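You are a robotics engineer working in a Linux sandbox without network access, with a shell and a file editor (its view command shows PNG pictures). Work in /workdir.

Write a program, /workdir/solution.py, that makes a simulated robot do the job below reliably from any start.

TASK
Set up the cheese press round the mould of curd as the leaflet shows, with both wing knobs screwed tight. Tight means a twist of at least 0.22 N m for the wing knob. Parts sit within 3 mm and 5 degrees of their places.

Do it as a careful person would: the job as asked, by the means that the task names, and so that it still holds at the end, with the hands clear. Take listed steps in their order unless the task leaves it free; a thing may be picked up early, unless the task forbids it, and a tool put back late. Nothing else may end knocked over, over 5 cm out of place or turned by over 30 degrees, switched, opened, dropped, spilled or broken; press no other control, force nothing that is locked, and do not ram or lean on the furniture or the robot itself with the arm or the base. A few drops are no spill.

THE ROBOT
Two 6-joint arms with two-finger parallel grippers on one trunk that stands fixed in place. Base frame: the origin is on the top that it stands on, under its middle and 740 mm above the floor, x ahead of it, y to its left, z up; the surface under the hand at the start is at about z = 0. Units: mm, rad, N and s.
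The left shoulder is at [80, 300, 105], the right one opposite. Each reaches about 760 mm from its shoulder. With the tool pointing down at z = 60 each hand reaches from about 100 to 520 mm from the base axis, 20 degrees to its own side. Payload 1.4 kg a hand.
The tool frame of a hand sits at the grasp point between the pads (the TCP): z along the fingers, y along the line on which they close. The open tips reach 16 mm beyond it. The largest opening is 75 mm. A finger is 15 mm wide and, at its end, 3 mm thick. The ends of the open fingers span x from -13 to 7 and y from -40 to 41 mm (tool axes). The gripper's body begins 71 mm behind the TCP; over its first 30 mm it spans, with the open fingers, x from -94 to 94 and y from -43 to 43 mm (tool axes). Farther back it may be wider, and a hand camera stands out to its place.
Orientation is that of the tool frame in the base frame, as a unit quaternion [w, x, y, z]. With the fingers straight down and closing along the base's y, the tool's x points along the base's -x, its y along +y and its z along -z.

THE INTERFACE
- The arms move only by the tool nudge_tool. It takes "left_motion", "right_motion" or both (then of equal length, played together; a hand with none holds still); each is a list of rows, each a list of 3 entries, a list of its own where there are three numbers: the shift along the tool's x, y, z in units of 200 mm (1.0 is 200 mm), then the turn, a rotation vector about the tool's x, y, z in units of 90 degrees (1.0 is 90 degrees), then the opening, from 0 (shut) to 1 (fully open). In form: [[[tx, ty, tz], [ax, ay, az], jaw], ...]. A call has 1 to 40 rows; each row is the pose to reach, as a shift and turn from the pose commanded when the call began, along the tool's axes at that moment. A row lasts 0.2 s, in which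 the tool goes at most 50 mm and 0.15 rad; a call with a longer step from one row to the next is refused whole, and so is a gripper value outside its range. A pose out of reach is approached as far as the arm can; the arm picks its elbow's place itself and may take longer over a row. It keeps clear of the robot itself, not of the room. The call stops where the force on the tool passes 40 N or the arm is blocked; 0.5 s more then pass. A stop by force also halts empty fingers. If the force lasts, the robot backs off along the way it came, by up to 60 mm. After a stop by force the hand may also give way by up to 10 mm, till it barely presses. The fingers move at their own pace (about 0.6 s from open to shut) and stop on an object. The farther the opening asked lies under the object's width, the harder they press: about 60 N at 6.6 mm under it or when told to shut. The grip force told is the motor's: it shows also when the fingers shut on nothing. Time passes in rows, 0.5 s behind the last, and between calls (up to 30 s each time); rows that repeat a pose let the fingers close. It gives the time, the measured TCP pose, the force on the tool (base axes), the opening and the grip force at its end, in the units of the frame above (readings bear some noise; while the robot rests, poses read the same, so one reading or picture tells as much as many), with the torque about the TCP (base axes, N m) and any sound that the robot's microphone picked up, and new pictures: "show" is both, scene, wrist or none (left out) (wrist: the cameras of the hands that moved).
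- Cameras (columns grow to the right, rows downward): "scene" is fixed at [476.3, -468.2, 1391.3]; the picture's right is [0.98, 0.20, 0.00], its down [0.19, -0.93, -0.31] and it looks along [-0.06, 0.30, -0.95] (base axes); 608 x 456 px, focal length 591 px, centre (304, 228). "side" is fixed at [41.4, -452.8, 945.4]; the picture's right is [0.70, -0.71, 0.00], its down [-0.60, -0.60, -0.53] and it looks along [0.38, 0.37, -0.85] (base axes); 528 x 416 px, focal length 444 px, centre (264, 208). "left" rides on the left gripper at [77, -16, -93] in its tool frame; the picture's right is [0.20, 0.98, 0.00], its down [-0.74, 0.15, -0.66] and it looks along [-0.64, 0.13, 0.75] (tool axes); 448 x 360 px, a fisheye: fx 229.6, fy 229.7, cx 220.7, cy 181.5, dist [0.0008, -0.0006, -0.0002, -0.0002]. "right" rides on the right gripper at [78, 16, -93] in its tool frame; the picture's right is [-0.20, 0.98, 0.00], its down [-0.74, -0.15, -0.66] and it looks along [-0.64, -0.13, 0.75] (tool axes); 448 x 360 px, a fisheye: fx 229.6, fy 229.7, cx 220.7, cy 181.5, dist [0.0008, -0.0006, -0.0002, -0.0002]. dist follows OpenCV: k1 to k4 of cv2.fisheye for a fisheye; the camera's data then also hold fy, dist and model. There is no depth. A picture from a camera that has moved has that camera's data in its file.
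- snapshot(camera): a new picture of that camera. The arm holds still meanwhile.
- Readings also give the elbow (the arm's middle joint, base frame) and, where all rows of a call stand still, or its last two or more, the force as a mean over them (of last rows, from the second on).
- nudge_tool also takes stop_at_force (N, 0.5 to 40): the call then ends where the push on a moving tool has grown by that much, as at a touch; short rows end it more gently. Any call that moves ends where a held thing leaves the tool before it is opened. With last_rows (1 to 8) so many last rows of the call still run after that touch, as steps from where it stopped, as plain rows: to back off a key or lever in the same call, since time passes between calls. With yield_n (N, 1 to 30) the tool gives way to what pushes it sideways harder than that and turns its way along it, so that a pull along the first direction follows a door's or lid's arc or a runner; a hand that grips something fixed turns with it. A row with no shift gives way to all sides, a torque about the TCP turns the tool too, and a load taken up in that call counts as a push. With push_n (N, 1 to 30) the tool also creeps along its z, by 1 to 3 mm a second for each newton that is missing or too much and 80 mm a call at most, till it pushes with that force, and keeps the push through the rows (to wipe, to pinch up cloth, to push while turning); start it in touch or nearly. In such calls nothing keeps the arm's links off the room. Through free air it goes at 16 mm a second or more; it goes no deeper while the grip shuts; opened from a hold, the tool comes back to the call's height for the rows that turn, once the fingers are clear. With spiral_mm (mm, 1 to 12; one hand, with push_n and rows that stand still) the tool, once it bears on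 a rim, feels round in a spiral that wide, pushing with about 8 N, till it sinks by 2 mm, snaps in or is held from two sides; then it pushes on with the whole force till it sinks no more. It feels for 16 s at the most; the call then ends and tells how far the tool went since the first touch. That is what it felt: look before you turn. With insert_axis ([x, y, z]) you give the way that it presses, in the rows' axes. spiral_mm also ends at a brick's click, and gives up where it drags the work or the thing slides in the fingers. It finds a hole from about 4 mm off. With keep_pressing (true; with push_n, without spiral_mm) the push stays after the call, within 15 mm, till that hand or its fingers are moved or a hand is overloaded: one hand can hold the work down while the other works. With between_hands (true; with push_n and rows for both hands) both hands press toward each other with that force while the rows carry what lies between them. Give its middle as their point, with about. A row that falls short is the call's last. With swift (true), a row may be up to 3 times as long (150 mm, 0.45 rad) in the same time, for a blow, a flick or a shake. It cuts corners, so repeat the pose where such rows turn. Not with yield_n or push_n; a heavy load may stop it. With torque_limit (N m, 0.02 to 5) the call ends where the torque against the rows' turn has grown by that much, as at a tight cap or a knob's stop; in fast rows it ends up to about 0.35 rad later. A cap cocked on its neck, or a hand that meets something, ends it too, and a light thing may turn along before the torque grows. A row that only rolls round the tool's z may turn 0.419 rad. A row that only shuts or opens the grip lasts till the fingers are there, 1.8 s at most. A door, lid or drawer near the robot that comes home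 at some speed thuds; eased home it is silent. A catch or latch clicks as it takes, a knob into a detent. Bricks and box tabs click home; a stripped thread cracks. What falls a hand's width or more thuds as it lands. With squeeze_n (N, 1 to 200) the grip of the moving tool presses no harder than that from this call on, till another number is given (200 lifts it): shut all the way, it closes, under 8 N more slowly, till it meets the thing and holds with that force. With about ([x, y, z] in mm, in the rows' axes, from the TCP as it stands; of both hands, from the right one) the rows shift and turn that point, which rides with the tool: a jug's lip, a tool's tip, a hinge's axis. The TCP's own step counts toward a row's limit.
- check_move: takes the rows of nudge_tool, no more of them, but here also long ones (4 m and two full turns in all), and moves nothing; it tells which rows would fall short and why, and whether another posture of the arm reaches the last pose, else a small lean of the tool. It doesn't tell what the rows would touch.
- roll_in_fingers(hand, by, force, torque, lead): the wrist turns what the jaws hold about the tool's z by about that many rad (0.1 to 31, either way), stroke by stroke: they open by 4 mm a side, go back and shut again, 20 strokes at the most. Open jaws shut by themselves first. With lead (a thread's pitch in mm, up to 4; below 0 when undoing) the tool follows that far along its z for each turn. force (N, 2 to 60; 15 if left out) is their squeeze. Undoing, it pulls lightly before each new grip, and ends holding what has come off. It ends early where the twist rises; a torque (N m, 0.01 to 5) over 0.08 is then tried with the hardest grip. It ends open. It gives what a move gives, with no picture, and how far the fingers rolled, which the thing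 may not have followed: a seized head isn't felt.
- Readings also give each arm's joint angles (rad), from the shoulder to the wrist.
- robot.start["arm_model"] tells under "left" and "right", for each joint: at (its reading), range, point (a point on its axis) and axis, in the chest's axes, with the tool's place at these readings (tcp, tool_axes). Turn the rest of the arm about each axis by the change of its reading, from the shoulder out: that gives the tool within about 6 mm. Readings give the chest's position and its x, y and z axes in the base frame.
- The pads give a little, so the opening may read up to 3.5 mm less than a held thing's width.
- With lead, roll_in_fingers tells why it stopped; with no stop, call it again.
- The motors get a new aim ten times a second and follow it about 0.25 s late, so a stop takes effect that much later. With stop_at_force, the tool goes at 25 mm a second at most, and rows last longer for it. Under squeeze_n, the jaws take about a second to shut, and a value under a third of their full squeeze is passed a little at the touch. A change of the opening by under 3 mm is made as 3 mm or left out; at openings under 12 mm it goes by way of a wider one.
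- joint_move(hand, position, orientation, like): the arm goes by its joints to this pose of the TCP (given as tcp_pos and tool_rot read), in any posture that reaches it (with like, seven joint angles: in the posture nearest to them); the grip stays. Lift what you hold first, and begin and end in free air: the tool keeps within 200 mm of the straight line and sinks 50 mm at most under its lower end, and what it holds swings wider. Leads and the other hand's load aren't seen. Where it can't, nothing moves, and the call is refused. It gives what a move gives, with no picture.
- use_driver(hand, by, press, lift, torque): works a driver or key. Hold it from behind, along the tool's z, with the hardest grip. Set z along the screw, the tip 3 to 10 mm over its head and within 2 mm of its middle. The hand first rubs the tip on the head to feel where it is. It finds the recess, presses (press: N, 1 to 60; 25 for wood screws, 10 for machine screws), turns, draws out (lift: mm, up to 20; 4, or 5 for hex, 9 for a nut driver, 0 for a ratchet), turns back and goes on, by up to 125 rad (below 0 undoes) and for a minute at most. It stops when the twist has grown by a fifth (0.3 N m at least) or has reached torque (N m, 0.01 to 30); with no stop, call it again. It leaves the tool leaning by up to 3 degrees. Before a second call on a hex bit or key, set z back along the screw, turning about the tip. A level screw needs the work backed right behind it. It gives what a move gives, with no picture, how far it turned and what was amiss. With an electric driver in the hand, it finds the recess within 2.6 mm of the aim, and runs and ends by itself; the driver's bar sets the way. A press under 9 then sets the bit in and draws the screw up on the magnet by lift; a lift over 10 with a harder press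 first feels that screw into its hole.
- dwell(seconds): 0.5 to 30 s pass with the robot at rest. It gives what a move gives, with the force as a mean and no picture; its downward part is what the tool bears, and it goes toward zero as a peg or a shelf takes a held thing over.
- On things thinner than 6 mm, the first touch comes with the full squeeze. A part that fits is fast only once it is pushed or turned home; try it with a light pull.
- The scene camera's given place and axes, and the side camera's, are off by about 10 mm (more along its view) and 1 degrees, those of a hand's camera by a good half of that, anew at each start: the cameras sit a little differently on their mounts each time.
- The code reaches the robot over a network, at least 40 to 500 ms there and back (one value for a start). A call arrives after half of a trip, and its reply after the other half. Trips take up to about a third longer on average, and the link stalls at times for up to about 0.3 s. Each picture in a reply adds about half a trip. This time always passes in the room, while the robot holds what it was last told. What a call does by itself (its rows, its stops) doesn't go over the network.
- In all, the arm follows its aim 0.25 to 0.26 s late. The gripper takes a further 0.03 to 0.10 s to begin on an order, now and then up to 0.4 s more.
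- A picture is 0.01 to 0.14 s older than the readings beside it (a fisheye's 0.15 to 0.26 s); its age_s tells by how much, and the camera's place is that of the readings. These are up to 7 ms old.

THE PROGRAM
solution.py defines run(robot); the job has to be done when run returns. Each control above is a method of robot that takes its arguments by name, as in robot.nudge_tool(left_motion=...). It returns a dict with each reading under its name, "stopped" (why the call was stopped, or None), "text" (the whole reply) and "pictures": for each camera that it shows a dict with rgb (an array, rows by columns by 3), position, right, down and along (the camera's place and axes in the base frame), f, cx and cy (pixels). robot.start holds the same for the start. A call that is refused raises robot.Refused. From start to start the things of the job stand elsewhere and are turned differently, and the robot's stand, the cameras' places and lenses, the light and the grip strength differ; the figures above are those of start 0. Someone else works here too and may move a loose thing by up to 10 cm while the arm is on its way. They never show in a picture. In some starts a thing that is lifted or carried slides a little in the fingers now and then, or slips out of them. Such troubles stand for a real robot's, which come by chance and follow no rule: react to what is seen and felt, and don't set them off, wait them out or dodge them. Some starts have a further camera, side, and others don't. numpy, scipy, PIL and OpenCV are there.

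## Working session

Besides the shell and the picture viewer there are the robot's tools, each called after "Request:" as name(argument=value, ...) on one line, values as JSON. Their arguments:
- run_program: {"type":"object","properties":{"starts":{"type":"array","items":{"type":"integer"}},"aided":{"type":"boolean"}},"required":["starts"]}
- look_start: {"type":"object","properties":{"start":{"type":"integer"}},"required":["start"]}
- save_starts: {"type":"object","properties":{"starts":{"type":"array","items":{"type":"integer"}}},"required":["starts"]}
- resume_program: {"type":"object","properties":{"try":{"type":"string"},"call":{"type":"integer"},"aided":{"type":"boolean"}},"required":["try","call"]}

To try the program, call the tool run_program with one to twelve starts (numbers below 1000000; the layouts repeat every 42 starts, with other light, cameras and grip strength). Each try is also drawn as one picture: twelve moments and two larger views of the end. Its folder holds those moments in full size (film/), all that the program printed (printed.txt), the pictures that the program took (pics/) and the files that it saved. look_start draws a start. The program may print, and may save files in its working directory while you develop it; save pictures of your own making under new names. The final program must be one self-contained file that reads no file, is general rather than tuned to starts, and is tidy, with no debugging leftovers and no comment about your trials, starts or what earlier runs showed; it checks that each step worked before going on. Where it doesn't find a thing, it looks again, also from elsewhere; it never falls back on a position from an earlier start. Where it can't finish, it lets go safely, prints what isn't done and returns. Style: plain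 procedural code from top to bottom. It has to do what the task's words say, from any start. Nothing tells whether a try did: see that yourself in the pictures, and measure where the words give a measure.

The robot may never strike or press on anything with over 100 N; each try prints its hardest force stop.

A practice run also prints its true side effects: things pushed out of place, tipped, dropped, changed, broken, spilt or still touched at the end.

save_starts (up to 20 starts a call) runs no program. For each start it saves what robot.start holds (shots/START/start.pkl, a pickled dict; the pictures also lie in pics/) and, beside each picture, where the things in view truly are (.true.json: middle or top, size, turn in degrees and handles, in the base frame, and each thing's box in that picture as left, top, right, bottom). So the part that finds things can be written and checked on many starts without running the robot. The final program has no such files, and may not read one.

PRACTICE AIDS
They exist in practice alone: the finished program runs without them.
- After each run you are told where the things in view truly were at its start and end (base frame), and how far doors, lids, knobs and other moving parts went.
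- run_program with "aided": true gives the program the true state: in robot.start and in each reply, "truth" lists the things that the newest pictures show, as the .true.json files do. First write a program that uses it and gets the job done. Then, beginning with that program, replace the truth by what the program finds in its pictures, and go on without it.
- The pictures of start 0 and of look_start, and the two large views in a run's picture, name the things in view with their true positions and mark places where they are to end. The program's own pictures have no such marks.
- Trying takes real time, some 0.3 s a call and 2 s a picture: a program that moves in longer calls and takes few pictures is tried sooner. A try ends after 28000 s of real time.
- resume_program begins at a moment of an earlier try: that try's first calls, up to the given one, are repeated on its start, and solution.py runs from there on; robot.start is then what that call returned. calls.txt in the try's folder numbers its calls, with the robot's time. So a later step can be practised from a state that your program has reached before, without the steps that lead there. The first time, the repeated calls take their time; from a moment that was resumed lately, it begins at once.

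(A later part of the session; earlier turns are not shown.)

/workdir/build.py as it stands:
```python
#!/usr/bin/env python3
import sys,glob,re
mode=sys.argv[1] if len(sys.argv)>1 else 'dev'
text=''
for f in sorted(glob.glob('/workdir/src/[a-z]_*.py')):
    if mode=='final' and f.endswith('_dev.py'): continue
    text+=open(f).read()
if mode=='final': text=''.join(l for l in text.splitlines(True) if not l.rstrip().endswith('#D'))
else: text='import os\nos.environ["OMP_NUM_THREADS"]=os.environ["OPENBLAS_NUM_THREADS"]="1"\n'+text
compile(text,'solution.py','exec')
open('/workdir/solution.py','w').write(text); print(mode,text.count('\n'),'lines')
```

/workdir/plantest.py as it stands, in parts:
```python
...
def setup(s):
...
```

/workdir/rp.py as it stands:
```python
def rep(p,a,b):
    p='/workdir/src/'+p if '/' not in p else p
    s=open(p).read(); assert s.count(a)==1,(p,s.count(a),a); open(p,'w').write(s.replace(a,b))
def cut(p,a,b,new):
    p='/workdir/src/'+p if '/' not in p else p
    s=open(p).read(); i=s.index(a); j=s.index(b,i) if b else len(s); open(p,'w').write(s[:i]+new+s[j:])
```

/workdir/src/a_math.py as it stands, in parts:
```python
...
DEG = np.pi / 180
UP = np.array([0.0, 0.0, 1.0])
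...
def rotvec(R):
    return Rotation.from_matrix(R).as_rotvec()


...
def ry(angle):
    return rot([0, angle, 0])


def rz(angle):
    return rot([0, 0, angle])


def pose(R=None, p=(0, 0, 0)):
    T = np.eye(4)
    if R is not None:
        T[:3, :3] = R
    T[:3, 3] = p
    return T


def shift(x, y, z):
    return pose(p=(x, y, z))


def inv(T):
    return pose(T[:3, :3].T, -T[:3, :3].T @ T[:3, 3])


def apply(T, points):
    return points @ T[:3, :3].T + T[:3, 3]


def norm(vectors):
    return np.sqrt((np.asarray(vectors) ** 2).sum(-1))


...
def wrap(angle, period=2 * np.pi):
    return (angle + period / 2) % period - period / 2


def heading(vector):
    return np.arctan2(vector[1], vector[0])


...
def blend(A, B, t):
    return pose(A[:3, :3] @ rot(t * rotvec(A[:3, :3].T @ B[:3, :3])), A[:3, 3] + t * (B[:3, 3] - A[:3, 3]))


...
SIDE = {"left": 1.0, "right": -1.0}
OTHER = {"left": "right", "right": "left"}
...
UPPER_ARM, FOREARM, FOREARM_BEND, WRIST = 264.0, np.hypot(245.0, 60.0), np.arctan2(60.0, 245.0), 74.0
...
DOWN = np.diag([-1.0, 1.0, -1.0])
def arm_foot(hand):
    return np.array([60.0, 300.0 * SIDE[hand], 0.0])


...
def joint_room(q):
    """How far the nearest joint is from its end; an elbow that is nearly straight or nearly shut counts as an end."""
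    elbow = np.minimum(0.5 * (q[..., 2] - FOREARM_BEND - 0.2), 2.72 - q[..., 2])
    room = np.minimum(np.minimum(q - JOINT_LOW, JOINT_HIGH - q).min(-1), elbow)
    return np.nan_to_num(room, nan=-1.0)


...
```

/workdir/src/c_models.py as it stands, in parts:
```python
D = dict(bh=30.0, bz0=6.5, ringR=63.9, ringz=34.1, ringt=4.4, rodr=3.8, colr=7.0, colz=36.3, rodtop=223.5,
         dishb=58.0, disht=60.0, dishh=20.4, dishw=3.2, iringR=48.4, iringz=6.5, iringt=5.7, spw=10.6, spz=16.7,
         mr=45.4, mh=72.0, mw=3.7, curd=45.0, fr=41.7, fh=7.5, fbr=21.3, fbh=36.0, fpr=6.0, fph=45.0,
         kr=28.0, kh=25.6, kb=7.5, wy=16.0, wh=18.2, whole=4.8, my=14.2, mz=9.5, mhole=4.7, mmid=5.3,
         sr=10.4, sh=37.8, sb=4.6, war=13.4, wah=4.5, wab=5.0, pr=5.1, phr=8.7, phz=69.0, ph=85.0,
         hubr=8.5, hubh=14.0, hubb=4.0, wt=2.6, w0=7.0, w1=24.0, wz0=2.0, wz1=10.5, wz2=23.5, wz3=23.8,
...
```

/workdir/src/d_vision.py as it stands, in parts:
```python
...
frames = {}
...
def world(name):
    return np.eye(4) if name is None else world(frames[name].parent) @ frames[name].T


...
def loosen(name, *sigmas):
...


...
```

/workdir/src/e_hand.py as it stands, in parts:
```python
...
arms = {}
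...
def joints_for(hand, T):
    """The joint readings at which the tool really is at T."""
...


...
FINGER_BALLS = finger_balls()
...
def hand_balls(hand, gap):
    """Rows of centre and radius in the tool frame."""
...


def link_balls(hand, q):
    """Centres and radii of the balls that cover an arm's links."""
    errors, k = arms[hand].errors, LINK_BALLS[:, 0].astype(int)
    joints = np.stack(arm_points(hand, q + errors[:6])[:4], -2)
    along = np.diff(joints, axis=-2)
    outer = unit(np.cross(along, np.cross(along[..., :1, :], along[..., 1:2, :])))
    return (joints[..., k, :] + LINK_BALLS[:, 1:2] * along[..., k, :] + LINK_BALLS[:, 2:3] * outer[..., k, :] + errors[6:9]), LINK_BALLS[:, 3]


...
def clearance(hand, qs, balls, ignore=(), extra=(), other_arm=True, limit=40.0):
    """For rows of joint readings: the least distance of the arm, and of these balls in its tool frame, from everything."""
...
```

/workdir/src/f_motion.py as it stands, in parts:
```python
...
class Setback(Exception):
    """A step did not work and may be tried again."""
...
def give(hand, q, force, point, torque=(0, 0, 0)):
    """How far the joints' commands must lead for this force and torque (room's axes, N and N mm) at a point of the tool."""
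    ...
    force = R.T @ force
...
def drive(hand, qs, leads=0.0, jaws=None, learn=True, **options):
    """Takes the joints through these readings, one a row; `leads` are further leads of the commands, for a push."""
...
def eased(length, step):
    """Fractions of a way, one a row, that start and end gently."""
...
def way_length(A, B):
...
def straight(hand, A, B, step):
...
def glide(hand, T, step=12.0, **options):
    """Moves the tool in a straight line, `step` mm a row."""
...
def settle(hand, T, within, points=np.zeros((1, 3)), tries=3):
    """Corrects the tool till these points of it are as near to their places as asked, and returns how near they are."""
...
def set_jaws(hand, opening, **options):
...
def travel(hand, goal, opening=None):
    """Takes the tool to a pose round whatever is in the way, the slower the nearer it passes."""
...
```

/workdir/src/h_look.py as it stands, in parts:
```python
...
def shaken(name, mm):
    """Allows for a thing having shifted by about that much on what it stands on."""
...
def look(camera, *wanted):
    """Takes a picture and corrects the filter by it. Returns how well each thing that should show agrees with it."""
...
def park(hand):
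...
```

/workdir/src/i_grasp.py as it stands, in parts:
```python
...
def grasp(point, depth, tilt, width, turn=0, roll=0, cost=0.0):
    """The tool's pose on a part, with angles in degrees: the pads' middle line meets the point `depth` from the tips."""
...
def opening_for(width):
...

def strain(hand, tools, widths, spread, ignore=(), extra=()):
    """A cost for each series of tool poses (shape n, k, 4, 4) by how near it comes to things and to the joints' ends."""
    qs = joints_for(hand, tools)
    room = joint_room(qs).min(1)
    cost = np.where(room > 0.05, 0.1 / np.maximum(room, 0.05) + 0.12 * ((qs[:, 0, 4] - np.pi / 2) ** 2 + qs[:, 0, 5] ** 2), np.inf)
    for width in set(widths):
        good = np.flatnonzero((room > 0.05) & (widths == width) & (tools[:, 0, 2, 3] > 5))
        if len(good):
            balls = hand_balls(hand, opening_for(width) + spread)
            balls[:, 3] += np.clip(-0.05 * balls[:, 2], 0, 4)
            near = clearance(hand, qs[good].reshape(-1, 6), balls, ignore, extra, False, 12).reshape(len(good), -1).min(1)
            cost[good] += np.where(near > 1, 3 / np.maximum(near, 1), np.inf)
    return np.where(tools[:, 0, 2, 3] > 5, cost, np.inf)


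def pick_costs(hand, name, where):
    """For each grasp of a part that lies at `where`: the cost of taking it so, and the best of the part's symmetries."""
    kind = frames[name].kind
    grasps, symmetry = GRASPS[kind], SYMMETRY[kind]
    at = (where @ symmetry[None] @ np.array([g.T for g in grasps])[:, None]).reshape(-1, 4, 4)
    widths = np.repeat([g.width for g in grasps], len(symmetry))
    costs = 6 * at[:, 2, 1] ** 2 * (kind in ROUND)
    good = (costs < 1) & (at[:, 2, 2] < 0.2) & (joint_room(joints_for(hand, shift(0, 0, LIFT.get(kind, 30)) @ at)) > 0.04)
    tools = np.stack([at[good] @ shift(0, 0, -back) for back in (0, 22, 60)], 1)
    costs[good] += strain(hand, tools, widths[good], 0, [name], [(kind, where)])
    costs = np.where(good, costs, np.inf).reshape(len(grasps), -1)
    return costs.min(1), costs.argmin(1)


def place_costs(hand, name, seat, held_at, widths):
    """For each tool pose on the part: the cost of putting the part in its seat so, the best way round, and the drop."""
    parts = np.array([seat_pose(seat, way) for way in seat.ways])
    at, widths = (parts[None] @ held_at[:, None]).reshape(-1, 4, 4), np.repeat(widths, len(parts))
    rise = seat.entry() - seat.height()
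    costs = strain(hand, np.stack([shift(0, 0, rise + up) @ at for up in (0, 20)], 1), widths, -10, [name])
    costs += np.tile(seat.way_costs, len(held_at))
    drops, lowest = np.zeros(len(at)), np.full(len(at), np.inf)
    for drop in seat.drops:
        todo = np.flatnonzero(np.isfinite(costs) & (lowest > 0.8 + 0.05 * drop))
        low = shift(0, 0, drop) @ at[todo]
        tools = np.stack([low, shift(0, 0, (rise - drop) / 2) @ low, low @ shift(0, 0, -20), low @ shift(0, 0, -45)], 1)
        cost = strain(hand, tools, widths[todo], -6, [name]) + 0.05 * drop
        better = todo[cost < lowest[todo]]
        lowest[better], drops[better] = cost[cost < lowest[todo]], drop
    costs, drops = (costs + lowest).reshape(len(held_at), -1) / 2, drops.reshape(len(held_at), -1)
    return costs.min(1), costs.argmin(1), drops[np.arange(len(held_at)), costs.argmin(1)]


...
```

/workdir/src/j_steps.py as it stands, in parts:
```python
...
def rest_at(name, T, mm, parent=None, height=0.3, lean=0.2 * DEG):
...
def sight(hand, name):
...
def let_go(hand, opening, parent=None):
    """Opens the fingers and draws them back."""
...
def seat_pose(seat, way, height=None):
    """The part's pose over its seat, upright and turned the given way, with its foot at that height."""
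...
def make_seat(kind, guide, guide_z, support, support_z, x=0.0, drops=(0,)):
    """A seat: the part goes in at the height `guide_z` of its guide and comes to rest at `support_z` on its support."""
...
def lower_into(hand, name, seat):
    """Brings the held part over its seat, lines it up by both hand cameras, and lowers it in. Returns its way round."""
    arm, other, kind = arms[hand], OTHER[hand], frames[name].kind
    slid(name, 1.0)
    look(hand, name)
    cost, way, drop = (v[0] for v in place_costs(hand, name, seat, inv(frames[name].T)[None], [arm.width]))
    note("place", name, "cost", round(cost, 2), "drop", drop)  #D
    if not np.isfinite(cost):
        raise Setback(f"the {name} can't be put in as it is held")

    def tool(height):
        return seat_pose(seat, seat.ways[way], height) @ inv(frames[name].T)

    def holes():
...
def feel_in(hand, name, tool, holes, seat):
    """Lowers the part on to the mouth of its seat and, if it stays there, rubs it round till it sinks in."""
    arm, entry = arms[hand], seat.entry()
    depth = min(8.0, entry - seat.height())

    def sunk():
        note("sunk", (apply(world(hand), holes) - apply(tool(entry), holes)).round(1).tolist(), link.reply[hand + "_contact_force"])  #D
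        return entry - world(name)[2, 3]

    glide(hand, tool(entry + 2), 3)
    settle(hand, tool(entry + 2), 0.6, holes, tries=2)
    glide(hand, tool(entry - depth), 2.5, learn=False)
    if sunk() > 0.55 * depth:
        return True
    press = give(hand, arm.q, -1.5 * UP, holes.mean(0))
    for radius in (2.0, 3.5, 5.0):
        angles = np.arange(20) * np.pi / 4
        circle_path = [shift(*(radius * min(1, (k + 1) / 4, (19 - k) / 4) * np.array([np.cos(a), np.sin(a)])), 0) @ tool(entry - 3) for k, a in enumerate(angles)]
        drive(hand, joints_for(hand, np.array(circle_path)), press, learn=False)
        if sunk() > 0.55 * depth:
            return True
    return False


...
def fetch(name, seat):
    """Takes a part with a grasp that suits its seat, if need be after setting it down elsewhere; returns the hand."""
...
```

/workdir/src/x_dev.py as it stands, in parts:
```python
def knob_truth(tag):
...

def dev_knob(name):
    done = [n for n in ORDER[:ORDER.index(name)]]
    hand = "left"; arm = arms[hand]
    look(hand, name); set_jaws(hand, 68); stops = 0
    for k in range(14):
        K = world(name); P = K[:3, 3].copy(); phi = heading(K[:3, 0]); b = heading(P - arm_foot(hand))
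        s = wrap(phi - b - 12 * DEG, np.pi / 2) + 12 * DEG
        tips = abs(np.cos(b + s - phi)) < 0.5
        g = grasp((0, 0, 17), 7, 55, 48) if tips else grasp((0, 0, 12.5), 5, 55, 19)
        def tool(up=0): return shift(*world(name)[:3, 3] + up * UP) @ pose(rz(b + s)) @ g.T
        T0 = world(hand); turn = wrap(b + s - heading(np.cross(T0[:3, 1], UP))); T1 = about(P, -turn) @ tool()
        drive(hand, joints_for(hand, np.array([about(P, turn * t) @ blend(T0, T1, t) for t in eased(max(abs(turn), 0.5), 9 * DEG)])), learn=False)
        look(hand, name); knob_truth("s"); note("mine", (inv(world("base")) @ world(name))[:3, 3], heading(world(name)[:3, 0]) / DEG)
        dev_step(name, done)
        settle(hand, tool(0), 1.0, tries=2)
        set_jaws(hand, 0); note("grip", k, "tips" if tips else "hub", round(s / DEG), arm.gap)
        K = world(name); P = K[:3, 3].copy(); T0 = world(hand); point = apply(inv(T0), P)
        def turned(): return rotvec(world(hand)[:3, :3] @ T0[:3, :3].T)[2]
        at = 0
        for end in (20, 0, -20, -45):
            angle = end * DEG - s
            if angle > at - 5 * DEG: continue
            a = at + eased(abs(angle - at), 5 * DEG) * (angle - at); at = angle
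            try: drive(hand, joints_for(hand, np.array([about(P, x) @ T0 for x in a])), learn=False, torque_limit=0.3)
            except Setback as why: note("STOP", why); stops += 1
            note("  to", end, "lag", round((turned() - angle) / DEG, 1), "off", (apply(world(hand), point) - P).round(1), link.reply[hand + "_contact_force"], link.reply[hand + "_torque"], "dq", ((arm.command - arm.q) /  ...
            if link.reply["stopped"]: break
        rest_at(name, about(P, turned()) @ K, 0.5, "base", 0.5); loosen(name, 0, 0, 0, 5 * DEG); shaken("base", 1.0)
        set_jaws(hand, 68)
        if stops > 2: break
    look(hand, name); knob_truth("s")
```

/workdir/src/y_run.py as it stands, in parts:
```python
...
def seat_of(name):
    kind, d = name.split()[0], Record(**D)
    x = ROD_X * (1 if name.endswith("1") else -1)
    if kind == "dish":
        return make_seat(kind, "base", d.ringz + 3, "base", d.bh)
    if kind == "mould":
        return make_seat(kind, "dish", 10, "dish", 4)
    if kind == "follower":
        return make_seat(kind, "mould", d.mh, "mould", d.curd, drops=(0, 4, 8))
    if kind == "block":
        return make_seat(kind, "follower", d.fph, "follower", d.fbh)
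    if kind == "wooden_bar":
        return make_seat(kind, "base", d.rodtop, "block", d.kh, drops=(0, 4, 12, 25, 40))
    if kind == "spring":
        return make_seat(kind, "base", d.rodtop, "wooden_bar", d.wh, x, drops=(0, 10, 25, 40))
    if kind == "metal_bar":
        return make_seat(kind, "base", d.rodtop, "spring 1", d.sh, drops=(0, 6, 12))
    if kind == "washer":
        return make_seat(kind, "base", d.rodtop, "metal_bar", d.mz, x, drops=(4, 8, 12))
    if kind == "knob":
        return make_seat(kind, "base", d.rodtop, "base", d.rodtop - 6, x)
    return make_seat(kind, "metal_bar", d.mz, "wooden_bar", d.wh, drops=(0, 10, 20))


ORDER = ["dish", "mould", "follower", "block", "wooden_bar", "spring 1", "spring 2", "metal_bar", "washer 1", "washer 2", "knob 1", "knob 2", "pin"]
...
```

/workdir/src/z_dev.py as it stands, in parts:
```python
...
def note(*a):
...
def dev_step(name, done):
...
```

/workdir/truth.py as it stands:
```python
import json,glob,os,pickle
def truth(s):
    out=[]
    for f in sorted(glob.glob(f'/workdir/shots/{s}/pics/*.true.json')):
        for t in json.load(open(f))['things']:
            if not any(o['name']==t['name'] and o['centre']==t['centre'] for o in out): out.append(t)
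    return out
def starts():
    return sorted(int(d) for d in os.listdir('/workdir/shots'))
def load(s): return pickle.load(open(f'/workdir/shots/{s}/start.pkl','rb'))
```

```bash
cd /workdir
cat > src/k_knobs.py <<'E'


# ---------------------------------------------------------------- turning a knob
# The hand can't point down a rod, so it grips the knob at a slant, by the wing tips and by the hub in turn, and swings round it.

PITCH = 1.25
KNOB_OPENING = 66


def about(place, angle):
    return shift(*place) @ pose(rz(angle)) @ shift(*-place)


def arc_pose(name, arc, yaw):
    return pose(rz(yaw), world(name)[:3, 3]) @ arc.grip


def knob_arcs(name):
    """The ranges of heading through which a hand can swing round a knob, for each slant of the hand."""
    arcs, step, place = [], 4 * DEG, world(name)[:3, 3]
    slants = list(itertools.product(range(45, 91, 5), (0, -10, 10)))
    grips = np.array([grasp((0, 0, 17), 9, tilt, 0, roll=roll).T for tilt, roll in slants])
    for hand in SIDE:
        yaws = heading(place - arm_foot(hand)) + step * np.arange(-17, 18)
        qs = joints_for(hand, np.array([pose(rz(yaw), place) for yaw in yaws]) @ grips[:, None])
        good = (joint_room(qs) > 0.08) & (np.abs(qs[..., 4] - np.pi / 2) < 1.36)
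        if good.any():
            good[good] = clearance(hand, qs[good], wary_balls(hand, KNOB_OPENING), [name], other_arm=False, limit=5) > 2.5
        for grip, (tilt, roll), row in zip(grips, slants, good):
            ends = np.flatnonzero(np.diff(np.r_[0, row, 0])).reshape(-1, 2)
            arcs += [Record(hand=hand, grip=grip, low=yaws[i], high=yaws[j - 1], cost=(0.8 * abs(roll) + 0.1 * abs(tilt - 58)) * DEG)
                     for i, j in ends if j - i > 5]
    return arcs


def next_stroke(name, arcs, last):
    """The arc, and the heading on it, from which the knob can be turned farthest; the wings may stand a little askew."""
    wings, best = heading(world(name)[:3, 0]), (-np.inf, None, None)
    for arc, askew in itertools.product(arcs, np.array([0, 5, -5, 10, -10, 15]) * DEG):
        yaw = arc.high - (arc.high - wings + askew) % (np.pi / 2)
        change = 0 if last in (None, arc) else 22 * DEG if arc.hand == last.hand else 50 * DEG
        score = min(yaw - arc.low, 95 * DEG) - arc.cost - change - 1.2 * abs(askew)
        if yaw - arc.low > 7 * DEG and score > best[0]:
            best = score, arc, yaw
    if best[1] is None:
        raise Setback(f"no hand gets at the wings of the {name}")
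    return best[1:]


def swing(hand, place, start, angle, step, end=None, push=0.0, **options):
    """Swings the tool from the pose `start` round the upright through a place, and returns how far it has turned."""
    end = start if end is None else about(place, -angle) @ end
    qs = joints_for(hand, np.array([about(place, t * angle) @ blend(start, end, t) for t in eased(max(abs(angle), 2.5 * step), step)]))
    if joint_room(qs).min() < -0.02:
        raise Setback(f"the {hand} arm can't reach that far")
    drive(hand, qs, np.array([give(hand, q, -push * UP, apply(inv(start), place)) for q in qs]), learn=False, **options)
    return turned_from(start, hand)


def turned_from(start, hand):
    return rotvec(world(hand)[:3, :3] @ start[:3, :3].T)[2]


def knob_turned(name, angle):
    """Notes that a knob has been turned by that angle, and has moved along its thread."""
    frames[name].T = frames[name].T @ pose(rz(angle), (0, 0, PITCH * angle / (2 * np.pi)))
    loosen(name, 0.05, 0.12, 0, 5 * DEG)
    shaken("base", 0.8)


def leave_knob(hand):
    set_jaws(hand, KNOB_OPENING)
    glide(hand, shift(0, 0, 14) @ world(hand) @ shift(0, 0, -30), 14)


def grip_knob(name, arc, yaw, last):
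    """Brings the open fingers round the knob at this heading and shuts them."""
    hand, arm = arc.hand, arms[arc.hand]
    if last is arc:
        end = arc_pose(name, arc, yaw)
        swing(hand, world(name)[:3, 3], world(hand), rotvec(end[:3, :3] @ world(hand)[:3, :3].T)[2], 8 * DEG, end)
    else:
        if last:
            leave_knob(last.hand)
        park(OTHER[hand])
        travel(hand, shift(0, 0, 14) @ arc_pose(name, arc, yaw) @ shift(0, 0, -24), KNOB_OPENING)
        sight(hand, name)
        glide(hand, arc_pose(name, arc, yaw), 8)
    sight(hand, name)
    settle(hand, arc_pose(name, arc, yaw), 1.2, tries=2)
    set_jaws(hand, 0)
    by_tips = abs(world(hand)[:3, 1] @ world(name)[:3, 0]) > 0.7
    note("grip", name, hand, "tips" if by_tips else "hub", round(arm.gap, 1), "swing", round(wrap(yaw - heading(world(name)[:3, 3] - arm_foot(hand))) / DEG), "len", round((yaw - arc.low) / DEG), "tilt", round(np.degrees(np.arccos(-arc.grip[2, 2]))), "roll", round(arc.grip[2, 1] / DEG), "askew", round(wrap(heading(world(name)[:3, 0]) - yaw, np.pi / 2) / DEG), "z", round((inv(world("base")) @ world(name))[2, 3], 2)); knob_truth(name)  #D
    return 42 < arm.gap < 52 if by_tips else 3 < arm.gap < 21
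E
python3 - <<'E'
from rp import *
rep('i_grasp.py','''            balls = hand_balls(hand, opening_for(width) + spread)
            balls[:, 3] += np.clip(-0.05 * balls[:, 2], 0, 4)
''','''            balls = wary_balls(hand, opening_for(width) + spread)
''')
rep('e_hand.py','''def link_balls''','''def wary_balls(hand, gap):
    """The hand's balls, swollen the more the farther they are from the fingertips."""
    balls = hand_balls(hand, gap)
    balls[:, 3] += np.clip(-0.05 * balls[:, 2], 0, 4)
    return balls


def link_balls''')
E
cat > t9.py <<'E'
from plantest import *
for s in map(int,sys.argv[1:]):
    setup(s); out=[]
    for name in ORDER[:12]:
        rest_at(name,seat_pose(seat_of(name),np.eye(4),213 if name.startswith('knob') else None),1)
    for k in ('knob 1','knob 2'):
        t0=time.time(); arcs=knob_arcs(k); t1=time.time()-t0; last=None; tot=0; n=0; sw=0; txt=''
        try:
          while tot<4*np.pi:
            arc,yaw=next_stroke(k,arcs,last); L=min(yaw-arc.low,95*DEG); ask=wrap(heading(world(k)[:3,0])-yaw,np.pi/2); frames[k].T=frames[k].T@pose(rz(-L)); tot+=L; n+=1; sw+=arc is not last; last=arc
            if tot>3.2*np.pi: txt+=f" {arc.hand[0]}t{np.degrees(np.arccos(-arc.grip[2,2])):.0f}r{arc.grip[2,1]/DEG:.0f}:{L/DEG:.0f}({ask/DEG:.0f})"
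          out.append(f"{n} strokes {sw} sw"+(txt if n>9 else ''))
        except Setback as e: out.append('DEAD'+txt)
    print(s,' | '.join(out),f'{t1:.1f}s')
E
OMP_NUM_THREADS=1 python3 t9.py $(seq 0 17) 19 $(seq 21 30) $(seq 32 41) 60
```

```text
Traceback (most recent call last):
  File "/workdir/t9.py", line 10, in <module>
    arc,yaw=next_stroke(k,arcs,last); L=min(yaw-arc.low,95*DEG); ask=wrap(heading(world(k)[:3,0])-yaw,np.pi/2); frames[k].T=frames[k].T@pose(rz(-L)); tot+=L; n+=1; sw+=arc is not last; last=arc
            ~~~~~~~~~~~^^^^^^^^^^^^^
  File "/workdir/src/k_knobs.py", line 41, in next_stroke
    change = 0 if last in (None, arc) else 22 * DEG if arc.hand == last.hand else 50 * DEG
                  ^^^^^^^^^^^^^^^^^^^
ValueError: The truth value of an array with more than one element is ambiguous. Use a.any() or a.all()
```

```bash
cd /workdir && sed -i 's/change = 0 if last in (None, arc) else/change = 0 if last is None or last is arc else/' src/k_knobs.py && OMP_NUM_THREADS=1 python3 t9.py $(seq 0 17) 19 $(seq 21 30) $(seq 32 41) 60
```

```text
0 DEAD | 8 strokes 1 sw 0.0s
1 8 strokes 1 sw | 9 strokes 1 sw 0.0s
2 33 strokes 13 sw lt80r10:62(10) lt80r10:10(0) lt80r10:10(-10) rt80r-10:44(10) rt80r-10:10(0) rt80r-10:10(-10) lt90r0:24(0) | 8 strokes 1 sw 0.0s
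3 29 strokes 12 sw rt85r0:40(5) rt85r0:10(-5) lt90r0:34(0) lt90r0:10(-10) lt80r10:61(15) lt80r10:15(0) lt80r10:10(-10) | 8 strokes 1 sw 0.0s
4 8 strokes 1 sw | DEAD 0.0s
5 8 strokes 1 sw | 9 strokes 1 sw 0.0s
6 8 strokes 1 sw | DEAD 0.0s
7 8 strokes 1 sw | 9 strokes 1 sw 0.0s
8 48 strokes 24 sw rt85r-10:44(10) rt85r-10:10(0) rt85r-10:10(-10) rt75r-10:8(-10) lt80r0:8(0) lt80r0:10(-10) rt85r-10:44(10) rt85r-10:10(0) rt85r-10:10(-10) rt75r-10:8(-10) lt80r0:8(0) lt80r0:10(-10) | 8 strokes 1 sw 0.0s
9 8 strokes 1 sw | 9 strokes 1 sw 0.0s
10 8 strokes 1 sw | 9 strokes 1 sw 0.0s
11 8 strokes 1 sw | 9 strokes 1 sw 0.0s
12 DEAD | 8 strokes 1 sw 0.0s
13 24 strokes 3 sw lt80r10:65(15) lt80r10:15(0) lt80r10:10(-10) lt80r10:65(15) lt80r10:15(0) | 8 strokes 1 sw 0.0s
14 8 strokes 1 sw | 9 strokes 1 sw 0.0s
15 8 strokes 1 sw | 9 strokes 1 sw 0.0s
16 DEAD | 8 strokes 1 sw 0.0s
17 8 strokes 1 sw | 32 strokes 17 sw rt90r-10:57(15) rt90r-10:15(0) rt90r-10:10(-10) rt70r-10:8(-10) rt90r-10:57(15) rt90r-10:15(0) rt90r-10:10(-10) rt70r-10:8(-10) rt90r-10:57(15) 0.0s
19 8 strokes 1 sw | 9 strokes 1 sw 0.0s
21 8 strokes 1 sw | 9 strokes 1 sw 0.0s
22 8 strokes 1 sw | 8 strokes 1 sw 0.0s
23 8 strokes 1 sw | 9 strokes 1 sw 0.0s
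24 8 strokes 1 sw | 9 strokes 1 sw 0.0s
25 8 strokes 1 sw | 9 strokes 1 sw 0.0s
26 8 strokes 1 sw | 9 strokes 1 sw 0.0s
27 8 strokes 1 sw | 25 strokes 17 sw lt80r0:55(0) lt80r0:10(-10) lt50r0:25(15) lt80r0:55(0) lt80r0:10(-10) 0.0s
28 DEAD | 8 strokes 1 sw 0.0s
29 8 strokes 1 sw | 9 strokes 1 sw 0.0s
30 8 strokes 1 sw | 32 strokes 17 sw rt85r0:58(10) rt85r0:10(0) rt85r0:10(-10) rt60r0:7(-5) rt85r0:58(15) rt85r0:15(0) rt85r0:10(-10) rt65r0:7(-5) rt85r0:58(15) 0.0s
32 8 strokes 1 sw | 9 strokes 1 sw 0.0s
33 8 strokes 1 sw | 26 strokes 17 sw rt75r-10:45(0) rt75r-10:10(-10) rt51r10:35(15) rt75r-10:45(0) rt75r-10:10(-10) rt51r10:35(15) 0.0s
34 DEAD | 8 strokes 1 sw 0.0s
35 9 strokes 1 sw | 34 strokes 22 sw lt80r10:39(15) lt65r0:29(0) lt65r0:10(-10) lt51r-10:12(-10) lt80r10:39(15) lt65r0:29(0) lt65r0:10(-10) lt51r-10:7(-5) 0.0s
36 8 strokes 1 sw | 12 strokes 8 sw lt50r0:67(5) lt80r0:33(0) lt80r0:80(10) 0.0s
37 8 strokes 1 sw | 16 strokes 2 sw lt80r10:80(10) lt80r10:10(0) lt80r10:80(10) 0.0s
38 DEAD | 8 strokes 1 sw 0.0s
39 8 strokes 1 sw | 9 strokes 1 sw 0.0s
40 8 strokes 1 sw | 28 strokes 19 sw rt75r-10:56(5) rt75r-10:10(-5) rt51r10:24(15) rt75r0:52(5) rt75r0:10(-5) rt50r0:8(-5) rt51r10:20(15) 0.0s
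41 8 strokes 1 sw | 9 strokes 1 sw 0.0s
60 9 strokes 1 sw | 8 strokes 1 sw 0.0s
```

```bash
cd /workdir && cat > t10.py <<'E'
from plantest import *
for a in sys.argv[1:]:
    s,k=a.split(':'); k='knob '+k; setup(int(s))
    for name in ORDER[:12]:
        rest_at(name,seat_pose(seat_of(name),np.eye(4),213 if name.startswith('knob') else None),1)
    P=world(k)[:3,3]; inner=world('base')[:3,3]-P
    for h in SIDE:
        b=heading(P-arm_foot(h)); r=norm((P-arm_foot(h))[:2])
        if r>700: continue
        print(a,h,'r',round(r),'bar dir rel',round(wrap(heading(-inner)-b)/DEG))
        sw=np.arange(76,-77,-4)
        for t in range(45,96,10):
            line=f't{t} '
            for roll in (-20,0,20):
                T=np.array([pose(rz(b+x*DEG),P)@grasp((0,0,17),9,t,0,roll=roll).T for x in sw]); q=joints_for(h,T); ok=joint_room(q)>0.06
                B=wary_balls(h,66); nf=2*len(FINGER_BALLS); row=''
                for qq,o in zip(q,ok):
                    if not o: row+=' '; continue
                    cl=lambda balls,ig=(): clearance(h,qq[None],balls,[k,*ig],other_arm=False)[0]
                    dummy=np.array([[0,0,-120.,-500]])
                    row+='L' if cl(dummy)<2.5 else 'C' if cl(B[-9:-8])<2.5 else 'S' if cl(B[-8:])<2.5 else 'B' if cl(B[nf:-9])<2.5 else 'F' if cl(B[:nf])<2.5 else '.'
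                line+='|'+row
            print(line+'|')
E
OMP_NUM_THREADS=1 python3 t10.py 0:1 4:2 34:1 28:1 2:1
```

```text
0:1 left r 634 bar dir rel 12
t45 |                                       |                                       |                                       |
t55 |                                       |                                       |                                       |
t65 |        .......CCCCCCCCC               |            ..CCCCCCCCC....            |               CCCCCCC.........        |
t75 |     ..........CCCCCCCCCC..F.          |        .....CCCCCCCCCC........        |          .CCCCCCCCCC...........FF     |
t85 |    FFFFFFFFF.SSCCCCCCCCCCC......      |     .......CCCCCCCCCCCCC.........     |      ...CCCCCCCCCCCCCFFFFFFFFFFF..    |
t95 |   FFBBLLLLLLLLLLLLLCCCCCCCCCC.....    |   ..BBLLLLLLLLLLLLLLCCCCCCB........   |    ..CCLLLLLLLLLLLLLLBBBBBBFFFFFFFF   |
4:2 left r 599 bar dir rel 9
t45 |                                       |                                       |                                       |
t55 |       ........CCCCCCC                 |              .CCCCCCCC..              |                 CCCCCC........F       |
t65 |     ...........CCCCCCCCC...           |         ......CCCCCCCCC......         |           ..CCCCCCCCC..........FF     |
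t75 |    ............CCCCCCCCCC.....        |      ........CCCCCCCCCC.........      |        ....CCCCCCCCCC...........FF    |
t85 |  FFFFFFFFFFF..SSCCCCCCCCCC........    |   ..........CCCCCCCCCCCCC..........   |    ......CCCCCCCCCCCCCFFFFFFFFFFF...  |
t95 |  FFFFBBBLLLLLLLLLLLLCCCCCCCCCC......  |  ....BBBLLLLLLLLLLLLLCCCCCCB........  |  .....CCCLLLLLLLLLLLLLBBBBBBFFFFFFFF  |
34:1 left r 667 bar dir rel 11
t45 |                                       |                                       |                                       |
t55 |                                       |                                       |                                       |
t65 |             ..CCCC                    |                                       |                    CC....             |
t75 |        .......SCCCCCCCCC.             |           ...CCCCCCCCCC....           |             CCCCCCCC..........        |
t85 |      FFFFFFF..SSCCCCCCCCCC...         |        ....CCCCCCCCCCCCC......        |         CCCCCCCCCCCCCFFFFFFFFFFF      |
t95 |     BBBLLLLLLLLLLLLCCCCCCCCCC...      |      LBBLLLLLLLLLLLLCCCCCCB.....      |      CCCLLLLLLLLLLLLLBBBBBBFFFFFF     |
28:1 left r 527 bar dir rel 13
t45 |   F..........CCCCCCC...               |            ...CCCCCC......            |               CCCCCCC.......FFFFFFF   |
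t55 |  F...........CCCCCCCCC.....           |       .......CCCCCCCC..........       |           ..CCCCCCCCC........FFFFFFF  |
t65 | F.............CCCCCCCCC....F...       |     .........CCCCCCCCC...........     |       .....CCCCCCCCC..........FFFFFFF |
t75 | ..............CCCCCCCCCC.........     |   ..........CCCCCCCCCC.............   |     ......CCCCCCCCCC...........FFFFFF |
t85 |  FFFFFFFFFF..SSCCCCCCCCCC..........   |  ..........CCCCCCCCCCCCC............  |   ......CCCCCCCCCCCCCFFFFFFFFFFF....  |
t95 |   FFBLLLLLLLLLLLLLLCCCCCCCCCC.......  |   ..BBLLLLLLLLLLLLLLCCCCCCB........   |  ....CLLLLLLLLLLLLLLCBBBBBFFFFFFFFF   |
2:1 left r 635 bar dir rel 39
t45 |                                       |                                       |                                       |
t55 |                                       |                                       |                                       |
t65 |        CCCCCCCCC....F..               |            CCCC...........            |               .........FFFFFFF        |
t75 |      ..SCCCCCCCCC...........          |        CCCCCCCCC..............        |          CCCCC..........FFFFFFFF      |
t85 |    FF..SSCCCCCCCCCC............       |     .CCCCCCCCCCCC................     |       CCCCCCCCFFFFFFFFFFFF........    |
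t95 |   LLLLLLLLLLCCCCCCCCCC............    |   LLLLLLLLLLLCCCCCCB...............   |    LLLLLLLLLLCCBBBBBFFFFFFFFFFFFFFF   |
2:1 right r 638 bar dir rel -17
t45 |                                       |                                       |                                       |
t55 |                                       |                                       |                                       |
t65 |        F..........CCCCC               |             .....CCCCCCCC             |               ..CCCCCCCC......        |
t75 |      FFF..........CCCCCCCCCC          |        .........CCCCCCCCCC....        |          .....CCCCCCCCCC........      |
t85 |    ...FFFFFFFFFFFCCCCCCCCCCCCCC       |      .........CCCCCCCCCCCCC.....      |       L......CCCCCCCCCCSS..FFFFFFF    |
t95 |   LLLFFFFFFFBBBBBCLLLLLLLLLLLLLLLL    |    LLL.....BCCCCCCCLLLLLLLLLLLLLLL    |    LLL...CCCCCCCCCCLLLLLLLLLLLLLLLL   |
```

```bash
cd /workdir && cat >> src/k_knobs.py <<'E'


# While a knob runs freely, the shut fingertips bat it round: a sweep across its near side, then a poke along its left side.
# The points are ahead of, left of and above the knob's foot.
FINGERTIP = np.array([0.0, 0.0, 16.0])
BATS = np.array([[(-16, -30, 35), (-16, -30, 18), (-16, 28, 18), (-29, 22, 18)],
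                 [(-29, 15, 18), (-24, 15, 18), (21, 15, 18), (15, 13, 35)]], float)


def bat_poses(name, R, points):
    """Tool poses, turned as R, with the fingertips at these points by the knob."""
    T = np.tile(pose(R), (len(points), 1, 1))
    T[:, :3, 3] = world(name)[:3, 3] + points @ rz(heading(R[:, 2])).T - R @ FINGERTIP
    return T


def batting_stance(name):
    """The hand, and the turn of it, that can best bat a knob."""
    best, points = (np.inf, None, None), np.vstack([*BATS, BATS[1, 0] + 17 * UP])
    for hand in SIDE:
        ways = np.array(list(itertools.product(range(-45, 46, 15), range(40, 81, 5), range(-60, 61, 15))))
        turned = [rz(heading(world(name)[:3, 3] - arm_foot(hand)) + a) @ ry(-tilt) @ DOWN @ rz(roll) for a, tilt, roll in ways * DEG]
        qs = joints_for(hand, np.array([bat_poses(name, R, points) for R in turned]))
        room = joint_room(qs).min(1)
        cost = np.where(room > 0.06, 0.1 / np.maximum(room, 0.06) + ((ways * DEG) ** 2) @ (1.0, 1.0, 1.0), np.inf)
        for k in np.argsort(cost)[:120]:
            if cost[k] < best[0]:
                near = clearance(hand, qs[k], wary_balls(hand, 0), [name], other_arm=False, limit=13).min()
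                best = min(best, (cost[k] + 1.5 - 0.12 * near if near > 4 else np.inf, hand, turned[k]), key=lambda item: item[0])
    if best[1] is None:
        raise Setback(f"no hand gets at the {name}")
    return best[1:]


def bat(hand, name, R, first, count):
    """Bats the knob so many times, beginning with the sweep (0) or the poke (1)."""
    points = np.vstack([BATS[(first + k) % 2] for k in range(count)])
    points = np.vstack([points[0] * [1, 1, 0] + 35 * UP, points, points[-1] * [1, 1, 0] + 35 * UP])
    corners = [world(hand), *bat_poses(name, R, points)]
    drive(hand, np.vstack([straight(hand, A, B, 10) for A, B in zip(corners, corners[1:]) if way_length(A, B) > 1]), learn=False)
E
python3 - <<'E'
from rp import *
cut('x_dev.py','def about',None,'''def dev_knob(name):
    done = [n for n in ORDER[:ORDER.index(name)]]
    if name == "knob 1":
        park("left"); done.append(name); name = "knob 2"; dev_step(name, done)
    seat = seat_of(name)
    if world(name)[2, 3] < 100:
        hand = fetch(name, seat); arm = arms[hand]
        tool, drop, cameras = lower_into(hand, name, seat)
        P = seat_pose(seat, np.eye(4), seat.entry() - 2)[:3, 3]
        for k in range(4):
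            T0 = world(hand)
            drive(hand, [arm.q] * 3, give(hand, arm.q, 2.5 * UP, frames[name].T[:3, 3]), learn=False)
            note("pulled", world(hand)[:3, 3] - T0[:3, 3]); look(hand, name); knob_truth("pull")
            if (world(hand)[:3, 3] - T0[:3, 3])[2] < 2.5: break
            glide(hand, shift(0, 0, -4) @ T0, 2, learn=False)
            note("turn", swing(hand, P, T0, -10 * DEG, 4 * DEG, push=2.0) / DEG)
        glide(hand, T0, 2, learn=False)
        let_go(hand, 64, "base")
        look(hand, name); knob_truth("free")
        dev_step(name, done)
    hand, R = batting_stance(name); note(hand, R)
    park(OTHER[hand])
    travel(hand, bat_poses(name, R, np.array([(-29, 0, 45.0)]))[0], 0)
    look(hand, name)
    for k in range(24):
        wing = wrap(heading(R[:, 2]) - heading(world(name)[:3, 0]) - 45 * DEG, np.pi) + 45 * DEG
        first = int(wing > 40 * DEG)
        bat(hand, name, R, first, 1)
        end = [62, 150][first] * DEG
        knob_turned(name, -(end - wing)); loosen(name, 0, 0.1, 0, 12 * DEG)
        look(hand, name); knob_truth("b")
        note("bat", first, "from", round(wing / DEG), "to", round(wrap(heading(R[:, 2]) - heading(world(name)[:3, 0]) - end, np.pi) / DEG + end / DEG), "z", round((inv(world("base")) @ world(name))[2, 3], 2), "gap", round(world(name)[2, 3] - world("washer 2")[2, 3] - D["wah"], 2))
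        if world(name)[2, 3] - world("washer 2")[2, 3] - D["wah"] < 1.2: break
    dev_step(name, done)
''')
rep('y_run.py','''return make_seat(kind, "base", d.rodtop, "base", d.rodtop - 6, x)''','''return make_seat(kind, "base", d.rodtop, "base", d.rodtop - 2.5, x)''')
rep('j_steps.py','''    glide(hand, tool(entry - depth), 2.5, learn=False)
''','''    glide(hand, tool(entry - max(depth, 6)), 2.5, learn=False)
''')
E
./build.py dev; echo /workdir/runs/022_start4 > resume.txt
```

```text
dev 1854 lines
```

Request:
resume_program(try="022_start4", call=595, aided=true)

```text
start 4: the program crashed; ended at 967 s after 27 calls; force stops 0; side effects: cp knob is still touched; picture: runs/025_start4/film.png
truly, at the start (base frame, mm): cheese press base middle [549.0, 174.0, 112.0], turned 176.0 degrees; whey dish middle [269.0, 391.0, 11.0], turned -16.0 degrees; curd mould middle [108.0, -139.0, 36.0], turned 45.0 degrees; follower disc middle [377.0, -104.0, 23.0], turned 28.0 degrees; pusher block middle [441.0, 33.0, 13.0], turned 0.0 degrees; wooden pressing bar middle [248.0, 87.0, 24.0], turned -83.0 degrees; gauge pin middle [456.0, 354.0, 53.0], turned -90.0 degrees; press spring middle [395.0, 363.0, 29.0], turned -23.0 degrees; press spring middle [520.0, 436.0, 19.0], turned 107.0 degrees; metal cross bar middle [313.0, 94.0, 19.0], turned -83.0 degrees; nylon washer middle [399.0, 503.0, 23.0], turned -90.0 degrees; nylon washer middle [399.0, 453.0, 23.0], turned -90.0 degrees; wing knob middle [127.0, 30.0, 10.0], turned 57.0 degrees; wing knob middle [403.0, -303.0, 10.0], turned 147.0 degrees; leaflet middle [638.0, -222.0, 133.0], turned -84.0 degrees; peg board middle [427.0, 429.0, 18.0], turned -90.0 degrees
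truly, at the end (base frame, mm): cheese press base middle [546.0, 171.0, 112.0], turned 173.0 degrees; whey dish middle [545.0, 163.0, 41.0], turned -7.0 degrees; curd mould middle [546.0, 171.0, 70.0], turned 97.0 degrees; follower disc middle [545.0, 171.0, 101.0], turned -7.0 degrees; pusher block middle [545.0, 171.0, 128.0], turned 37.0 degrees; wooden pressing bar middle [546.0, 171.0, 150.0], turned -7.0 degrees; gauge pin middle [456.0, 354.0, 53.0], turned -90.0 degrees; press spring middle [451.0, 182.0, 179.0], turned -47.0 degrees; press spring middle [640.0, 159.0, 179.0], turned 83.0 degrees; metal cross bar middle [545.0, 171.0, 203.0], turned -7.0 degrees; nylon washer middle [451.0, 182.0, 210.0], turned -120.0 degrees; nylon washer middle [641.0, 159.0, 210.0], turned -148.0 degrees; wing knob middle [452.0, 182.0, 225.0], turned 29.0 degrees; wing knob middle [641.0, 160.0, 242.0], turned 128.0 degrees; peg board middle [428.0, 429.0, 18.0], turned -90.0 degrees; leaflet middle [638.0, -222.0, 133.0], turned -84.0 degrees
resumed /workdir/runs/022_start4/ck/595.pkl 0.016547183867395877
Traceback (most recent call last):
  File "solution.py", line 1720, in run
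    if name.startswith("knob"): return dev_knob(name)  #D
                                       ~~~~~~~~^^^^^^
  File "solution.py", line 1660, in dev_knob
    drive(hand, [arm.q] * 3, give(hand, arm.q, 2.5 * UP, frames[name].T[:3, 3]), learn=False)
    ~~~~~^^^^^^^^^^^^^^^^^^^^^^^^^^^^^^^^^^^^^^^^^^^^^^^^^^^^^^^^^^^^^^^^^^^^^^^^^^^^^^^^^^^^
  File "solution.py", line 864, in drive
    send(hand, np.array(commands) + leads, arm.jaw if jaws is None else jaws, **options)
    ~~~~^^^^^^^^^^^^^^^^^^^^^^^^^^^^^^^^^^^^^^^^^^^^^^^^^^^^^^^^^^^^^^^^^^^^^^^^^^^^^^^^
  File "solution.py", line 855, in send
    raise Setback(link.reply["stopped"])
<run_path>.Setback: stopped in row 4 (right hand): the arm was blocked; the commanded pose is now the measured one
```

```bash
cd /workdir && cat runs/025_start4/log.txt | cut -c1-220 | grep -v " b base";  grep " b base" runs/025_start4/log.txt | cut -c15- | uniq -c
```

```text
[595 916s] ===== knob 1 checkpoint 595
[596 924s] ===== knob 2 checkpoint 596
[596 924s] plan knob 2 right cost 3.02 tilt 90 [ -0.   -11.95  15.11] None
[598 930s] look 150 right 8 {'knob 2': 0.68, 'washer 1': 0.37}
[600 932s] look 151 right 5 {'knob 2': 0.56}
[603 938s] closed knob 2 46.9 [ 0.07 -0.57  0.01]
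[604 939s] lifted knob 2 46.9 bias [ 0.03 -0.05 -0.38  0.19 -0.04 -0.  ]
[605 939s] look 152 right 5 {'knob 2': 0.51}
[605 939s] place knob 2 cost 0.96 drop 0.0
[607 946s] look 153 right 2 {'knob 2': 0.56}
[609 948s] look 154 right 3 {'knob 2': 0.52}
[612 952s] lined up 4.5 [[1.4, -1.1, 1.3]]
[613 952s] look 155 right 3 {'knob 2': 0.51}
[616 955s] lined up 2.3 [[0.8, -0.6, 4.4]]
[620 960s] sunk [[0.8, -0.1, -0.1]] [3.6, 3.6, 1.3]
[621 965s] sunk [[-0.3, -1.7, -3.5]] [6.1, 3.6, 0.8]
```

```bash
cd /workdir && python3 - <<'E'
from rp import *
rep('a_math.py','0.5 * (q[..., 2] - FOREARM_BEND - 0.2)','0.5 * (q[..., 2] - FOREARM_BEND - 0.5)')
E
./build.py dev;  OMP_NUM_THREADS=1 python3 plantest.py 4 34 0 2
```

```text
dev 1854 lines
4 dih l28/1.7 mod l42/1.2 for l48/1.4 blk l35/1.9 wor l46/2.9d25 sp1 l42/1.3 sp2 l^l72/1.7 mer l46/2.2 wa1 l42/1.7d4 wa2 l50/3.3d12 kn1 l90/2.5 kn2 r>l80/2.9 pin l60/1.6 1s
34 dih l>l42/2.4 mod l48/1.5 for l48/2.2 blk l15/inf wor r^lS/2.4d4 sp1 l>l^l80/3.5d40 sp2 l46/2.0 mer l30/inf wa1 l0/inf wa2 l50/2.0d4 kn1 r>l80/3.7 kn2 r80/2.5 pin l72/2.0 5s
0 dih l>l35/2.1 mod l48/1.4 for l48/1.6 blk l42/2.4 wor l46/5.8d40 sp1 l^l80/2.0 sp2 l46/1.5 mer l46/3.5 wa1 l0/inf wa2 l46/2.0d4 kn1 r90/2.9 kn2 r90/2.9 pin l66/1.6 2s
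2 dih r42/2.1 mod r35/2.1 for r48/1.7 blk r42/2.6 wor r52/5.1d40 sp1 l>r^l80/1.5 sp2 l50/1.5 mer r^lS/2.5 wa1 l50/3.8d12 wa2 l50/2.2d12 kn1 r90/2.6 kn2 r60/2.6 pin r66/1.5 3s
```

Request:
resume_program(try="022_start4", call=595, aided=true)

```text
start 4: the program crashed; ended at 941 s after 10 calls; force stops 0; side effects: cp knob is still touched; picture: runs/026_start4/film.png
truly, at the start (base frame, mm): cheese press base middle [549.0, 174.0, 112.0], turned 176.0 degrees; whey dish middle [269.0, 391.0, 11.0], turned -16.0 degrees; curd mould middle [108.0, -139.0, 36.0], turned 45.0 degrees; follower disc middle [377.0, -104.0, 23.0], turned 28.0 degrees; pusher block middle [441.0, 33.0, 13.0], turned 0.0 degrees; wooden pressing bar middle [248.0, 87.0, 24.0], turned -83.0 degrees; gauge pin middle [456.0, 354.0, 53.0], turned -90.0 degrees; press spring middle [395.0, 363.0, 29.0], turned -23.0 degrees; press spring middle [520.0, 436.0, 19.0], turned 107.0 degrees; metal cross bar middle [313.0, 94.0, 19.0], turned -83.0 degrees; nylon washer middle [399.0, 503.0, 23.0], turned -90.0 degrees; nylon washer middle [399.0, 453.0, 23.0], turned -90.0 degrees; wing knob middle [127.0, 30.0, 10.0], turned 57.0 degrees; wing knob middle [403.0, -303.0, 10.0], turned 147.0 degrees; leaflet middle [638.0, -222.0, 133.0], turned -84.0 degrees; peg board middle [427.0, 429.0, 18.0], turned -90.0 degrees
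truly, at the end (base frame, mm): cheese press base middle [546.0, 171.0, 112.0], turned 173.0 degrees; whey dish middle [545.0, 163.0, 41.0], turned -7.0 degrees; curd mould middle [546.0, 171.0, 70.0], turned 97.0 degrees; follower disc middle [545.0, 172.0, 101.0], turned -7.0 degrees; pusher block middle [545.0, 172.0, 128.0], turned 37.0 degrees; wooden pressing bar middle [546.0, 171.0, 150.0], turned -6.0 degrees; gauge pin middle [456.0, 354.0, 53.0], turned -90.0 degrees; press spring middle [451.0, 182.0, 179.0], turned -47.0 degrees; press spring middle [640.0, 160.0, 179.0], turned 83.0 degrees; metal cross bar middle [545.0, 171.0, 203.0], turned -7.0 degrees; nylon washer middle [451.0, 182.0, 210.0], turned -120.0 degrees; nylon washer middle [641.0, 160.0, 210.0], turned -148.0 degrees; wing knob middle [451.0, 182.0, 225.0], turned 29.0 degrees; wing knob middle [400.0, -303.0, 33.0], turned 147.0 degrees; leaflet middle [638.0, -222.0, 133.0], turned -84.0 degrees; peg board middle [428.0, 429.0, 18.0], turned -90.0 degrees
resumed /workdir/runs/022_start4/ck/595.pkl 0.016547183867395877
Traceback (most recent call last):
  File "solution.py", line 1720, in run
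    if name.startswith("knob"): return dev_knob(name)  #D
                                       ~~~~~~~~^^^^^^
  File "solution.py", line 1656, in dev_knob
    tool, drop, cameras = lower_into(hand, name, seat)
                          ~~~~~~~~~~^^^^^^^^^^^^^^^^^^
  File "solution.py", line 1401, in lower_into
    raise Setback(f"the {name} can't be put in as it is held")
<run_path>.Setback: the knob 2 can't be put in as it is held
```

```bash
cd /workdir && cat runs/026_start4/log.txt | cut -c1-220 | grep -v " b base";  grep " b base" runs/026_start4/log.txt | cut -c15- | uniq -c
```

```text
[595 916s] ===== knob 1 checkpoint 595
[596 924s] ===== knob 2 checkpoint 596
[596 924s] plan knob 2 right cost 4.43 tilt 105 [ -0.   -11.05  12.08] None
[598 931s] look 150 right 6 {'knob 2': 0.66}
[600 933s] look 151 right 7 {'knob 2': 0.47}
[603 939s] closed knob 2 47.2 [-0.67  0.28  0.96]
[604 941s] lifted knob 2 47.2 bias [ 0.12 -0.14 -0.3   0.17 -0.08 -0.02]
[605 941s] look 152 right 7 {'knob 2': 0.47}
[605 941s] place knob 2 cost inf drop 0.0
```

```bash
cd /workdir && python3 - <<'E'
from rp import *
cut('i_grasp.py','def strain','def pick_costs','''def strain(hand, tools, widths, spread, ignore=(), extra=(), bold=False):
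    """A cost for each series of tool poses (shape n, k, 4, 4) by how near it comes to things and to the joints' ends."""
    qs = joints_for(hand, tools)
    room = joint_room(qs).min(1)
    within = (room > (0.0 if bold else 0.05)) & (tools[:, 0, 2, 3] > 5)
    tight = 0.1 / np.maximum(room, 0.03)
    cost = np.where(within, tight + 0.5 * tight ** 3 + 0.12 * ((qs[:, 0, 4] - np.pi / 2) ** 2 + qs[:, 0, 5] ** 2), np.inf)
    for width in set(widths):
        good = np.flatnonzero(within & (widths == width))
        if len(good):
            balls = wary_balls(hand, opening_for(width) + spread)
            near = clearance(hand, qs[good].reshape(-1, 6), balls, ignore, extra, False, 12).reshape(len(good), -1).min(1)
            cost[good] += np.where(near > (-2 if bold else 1), 3 / np.maximum(near, 1) + 3 * np.maximum(1 - near, 0), np.inf)
    return cost


''')
rep('i_grasp.py','def place_costs(hand, name, seat, held_at, widths):','def place_costs(hand, name, seat, held_at, widths, bold=False):')
rep('i_grasp.py','widths, -10, [name])','widths, -10, [name], bold=bold)')
rep('i_grasp.py','widths[todo], -6, [name])','widths[todo], -6, [name], bold=bold)')
rep('j_steps.py','[arm.width]))','[arm.width], True))')
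rep('a_math.py','0.5 * (q[..., 2] - FOREARM_BEND - 0.5)','0.5 * (q[..., 2] - FOREARM_BEND - 0.45)')
E
./build.py dev;  OMP_NUM_THREADS=1 python3 plantest.py 4 34 0 2
```

```text
dev 1856 lines
4 dih l28/1.7 mod l42/1.2 for l48/1.4 blk l35/1.8 wor l46/3.2d25 sp1 l42/1.3 sp2 l^l72/1.7 mer l46/2.2 wa1 l42/1.7d4 wa2 l50/3.3d12 kn1 l90/2.5 kn2 r>l80/2.9 pin l60/1.6 1s
34 dih l>l42/2.4 mod l48/1.4 for l48/2.3 blk l15/inf wor r^lS/2.4d4 sp1 l>l^l80/3.6d40 sp2 l46/2.0 mer l30/inf wa1 l0/inf wa2 l50/2.0d4 kn1 r>l80/3.8 kn2 r80/2.6 pin l72/2.0 4s
0 dih l>l35/2.2 mod l48/1.4 for l48/1.6 blk l42/2.5 wor l^rS/2.0 sp1 l^l80/2.0 sp2 l46/1.5 mer l46/3.6 wa1 l50/5.0d12 wa2 l46/2.0d4 kn1 r90/3.0 kn2 r105/2.9 pin l66/1.6 2s
2 dih r42/2.1 mod r35/2.2 for r48/1.7 blk r42/2.7 wor r52/5.4d40 sp1 l>r^l80/1.5 sp2 l50/1.5 mer r^lS/2.5 wa1 l50/3.8d12 wa2 l50/2.2d12 kn1 r90/2.7 kn2 r60/2.7 pin r66/1.5 3s
```

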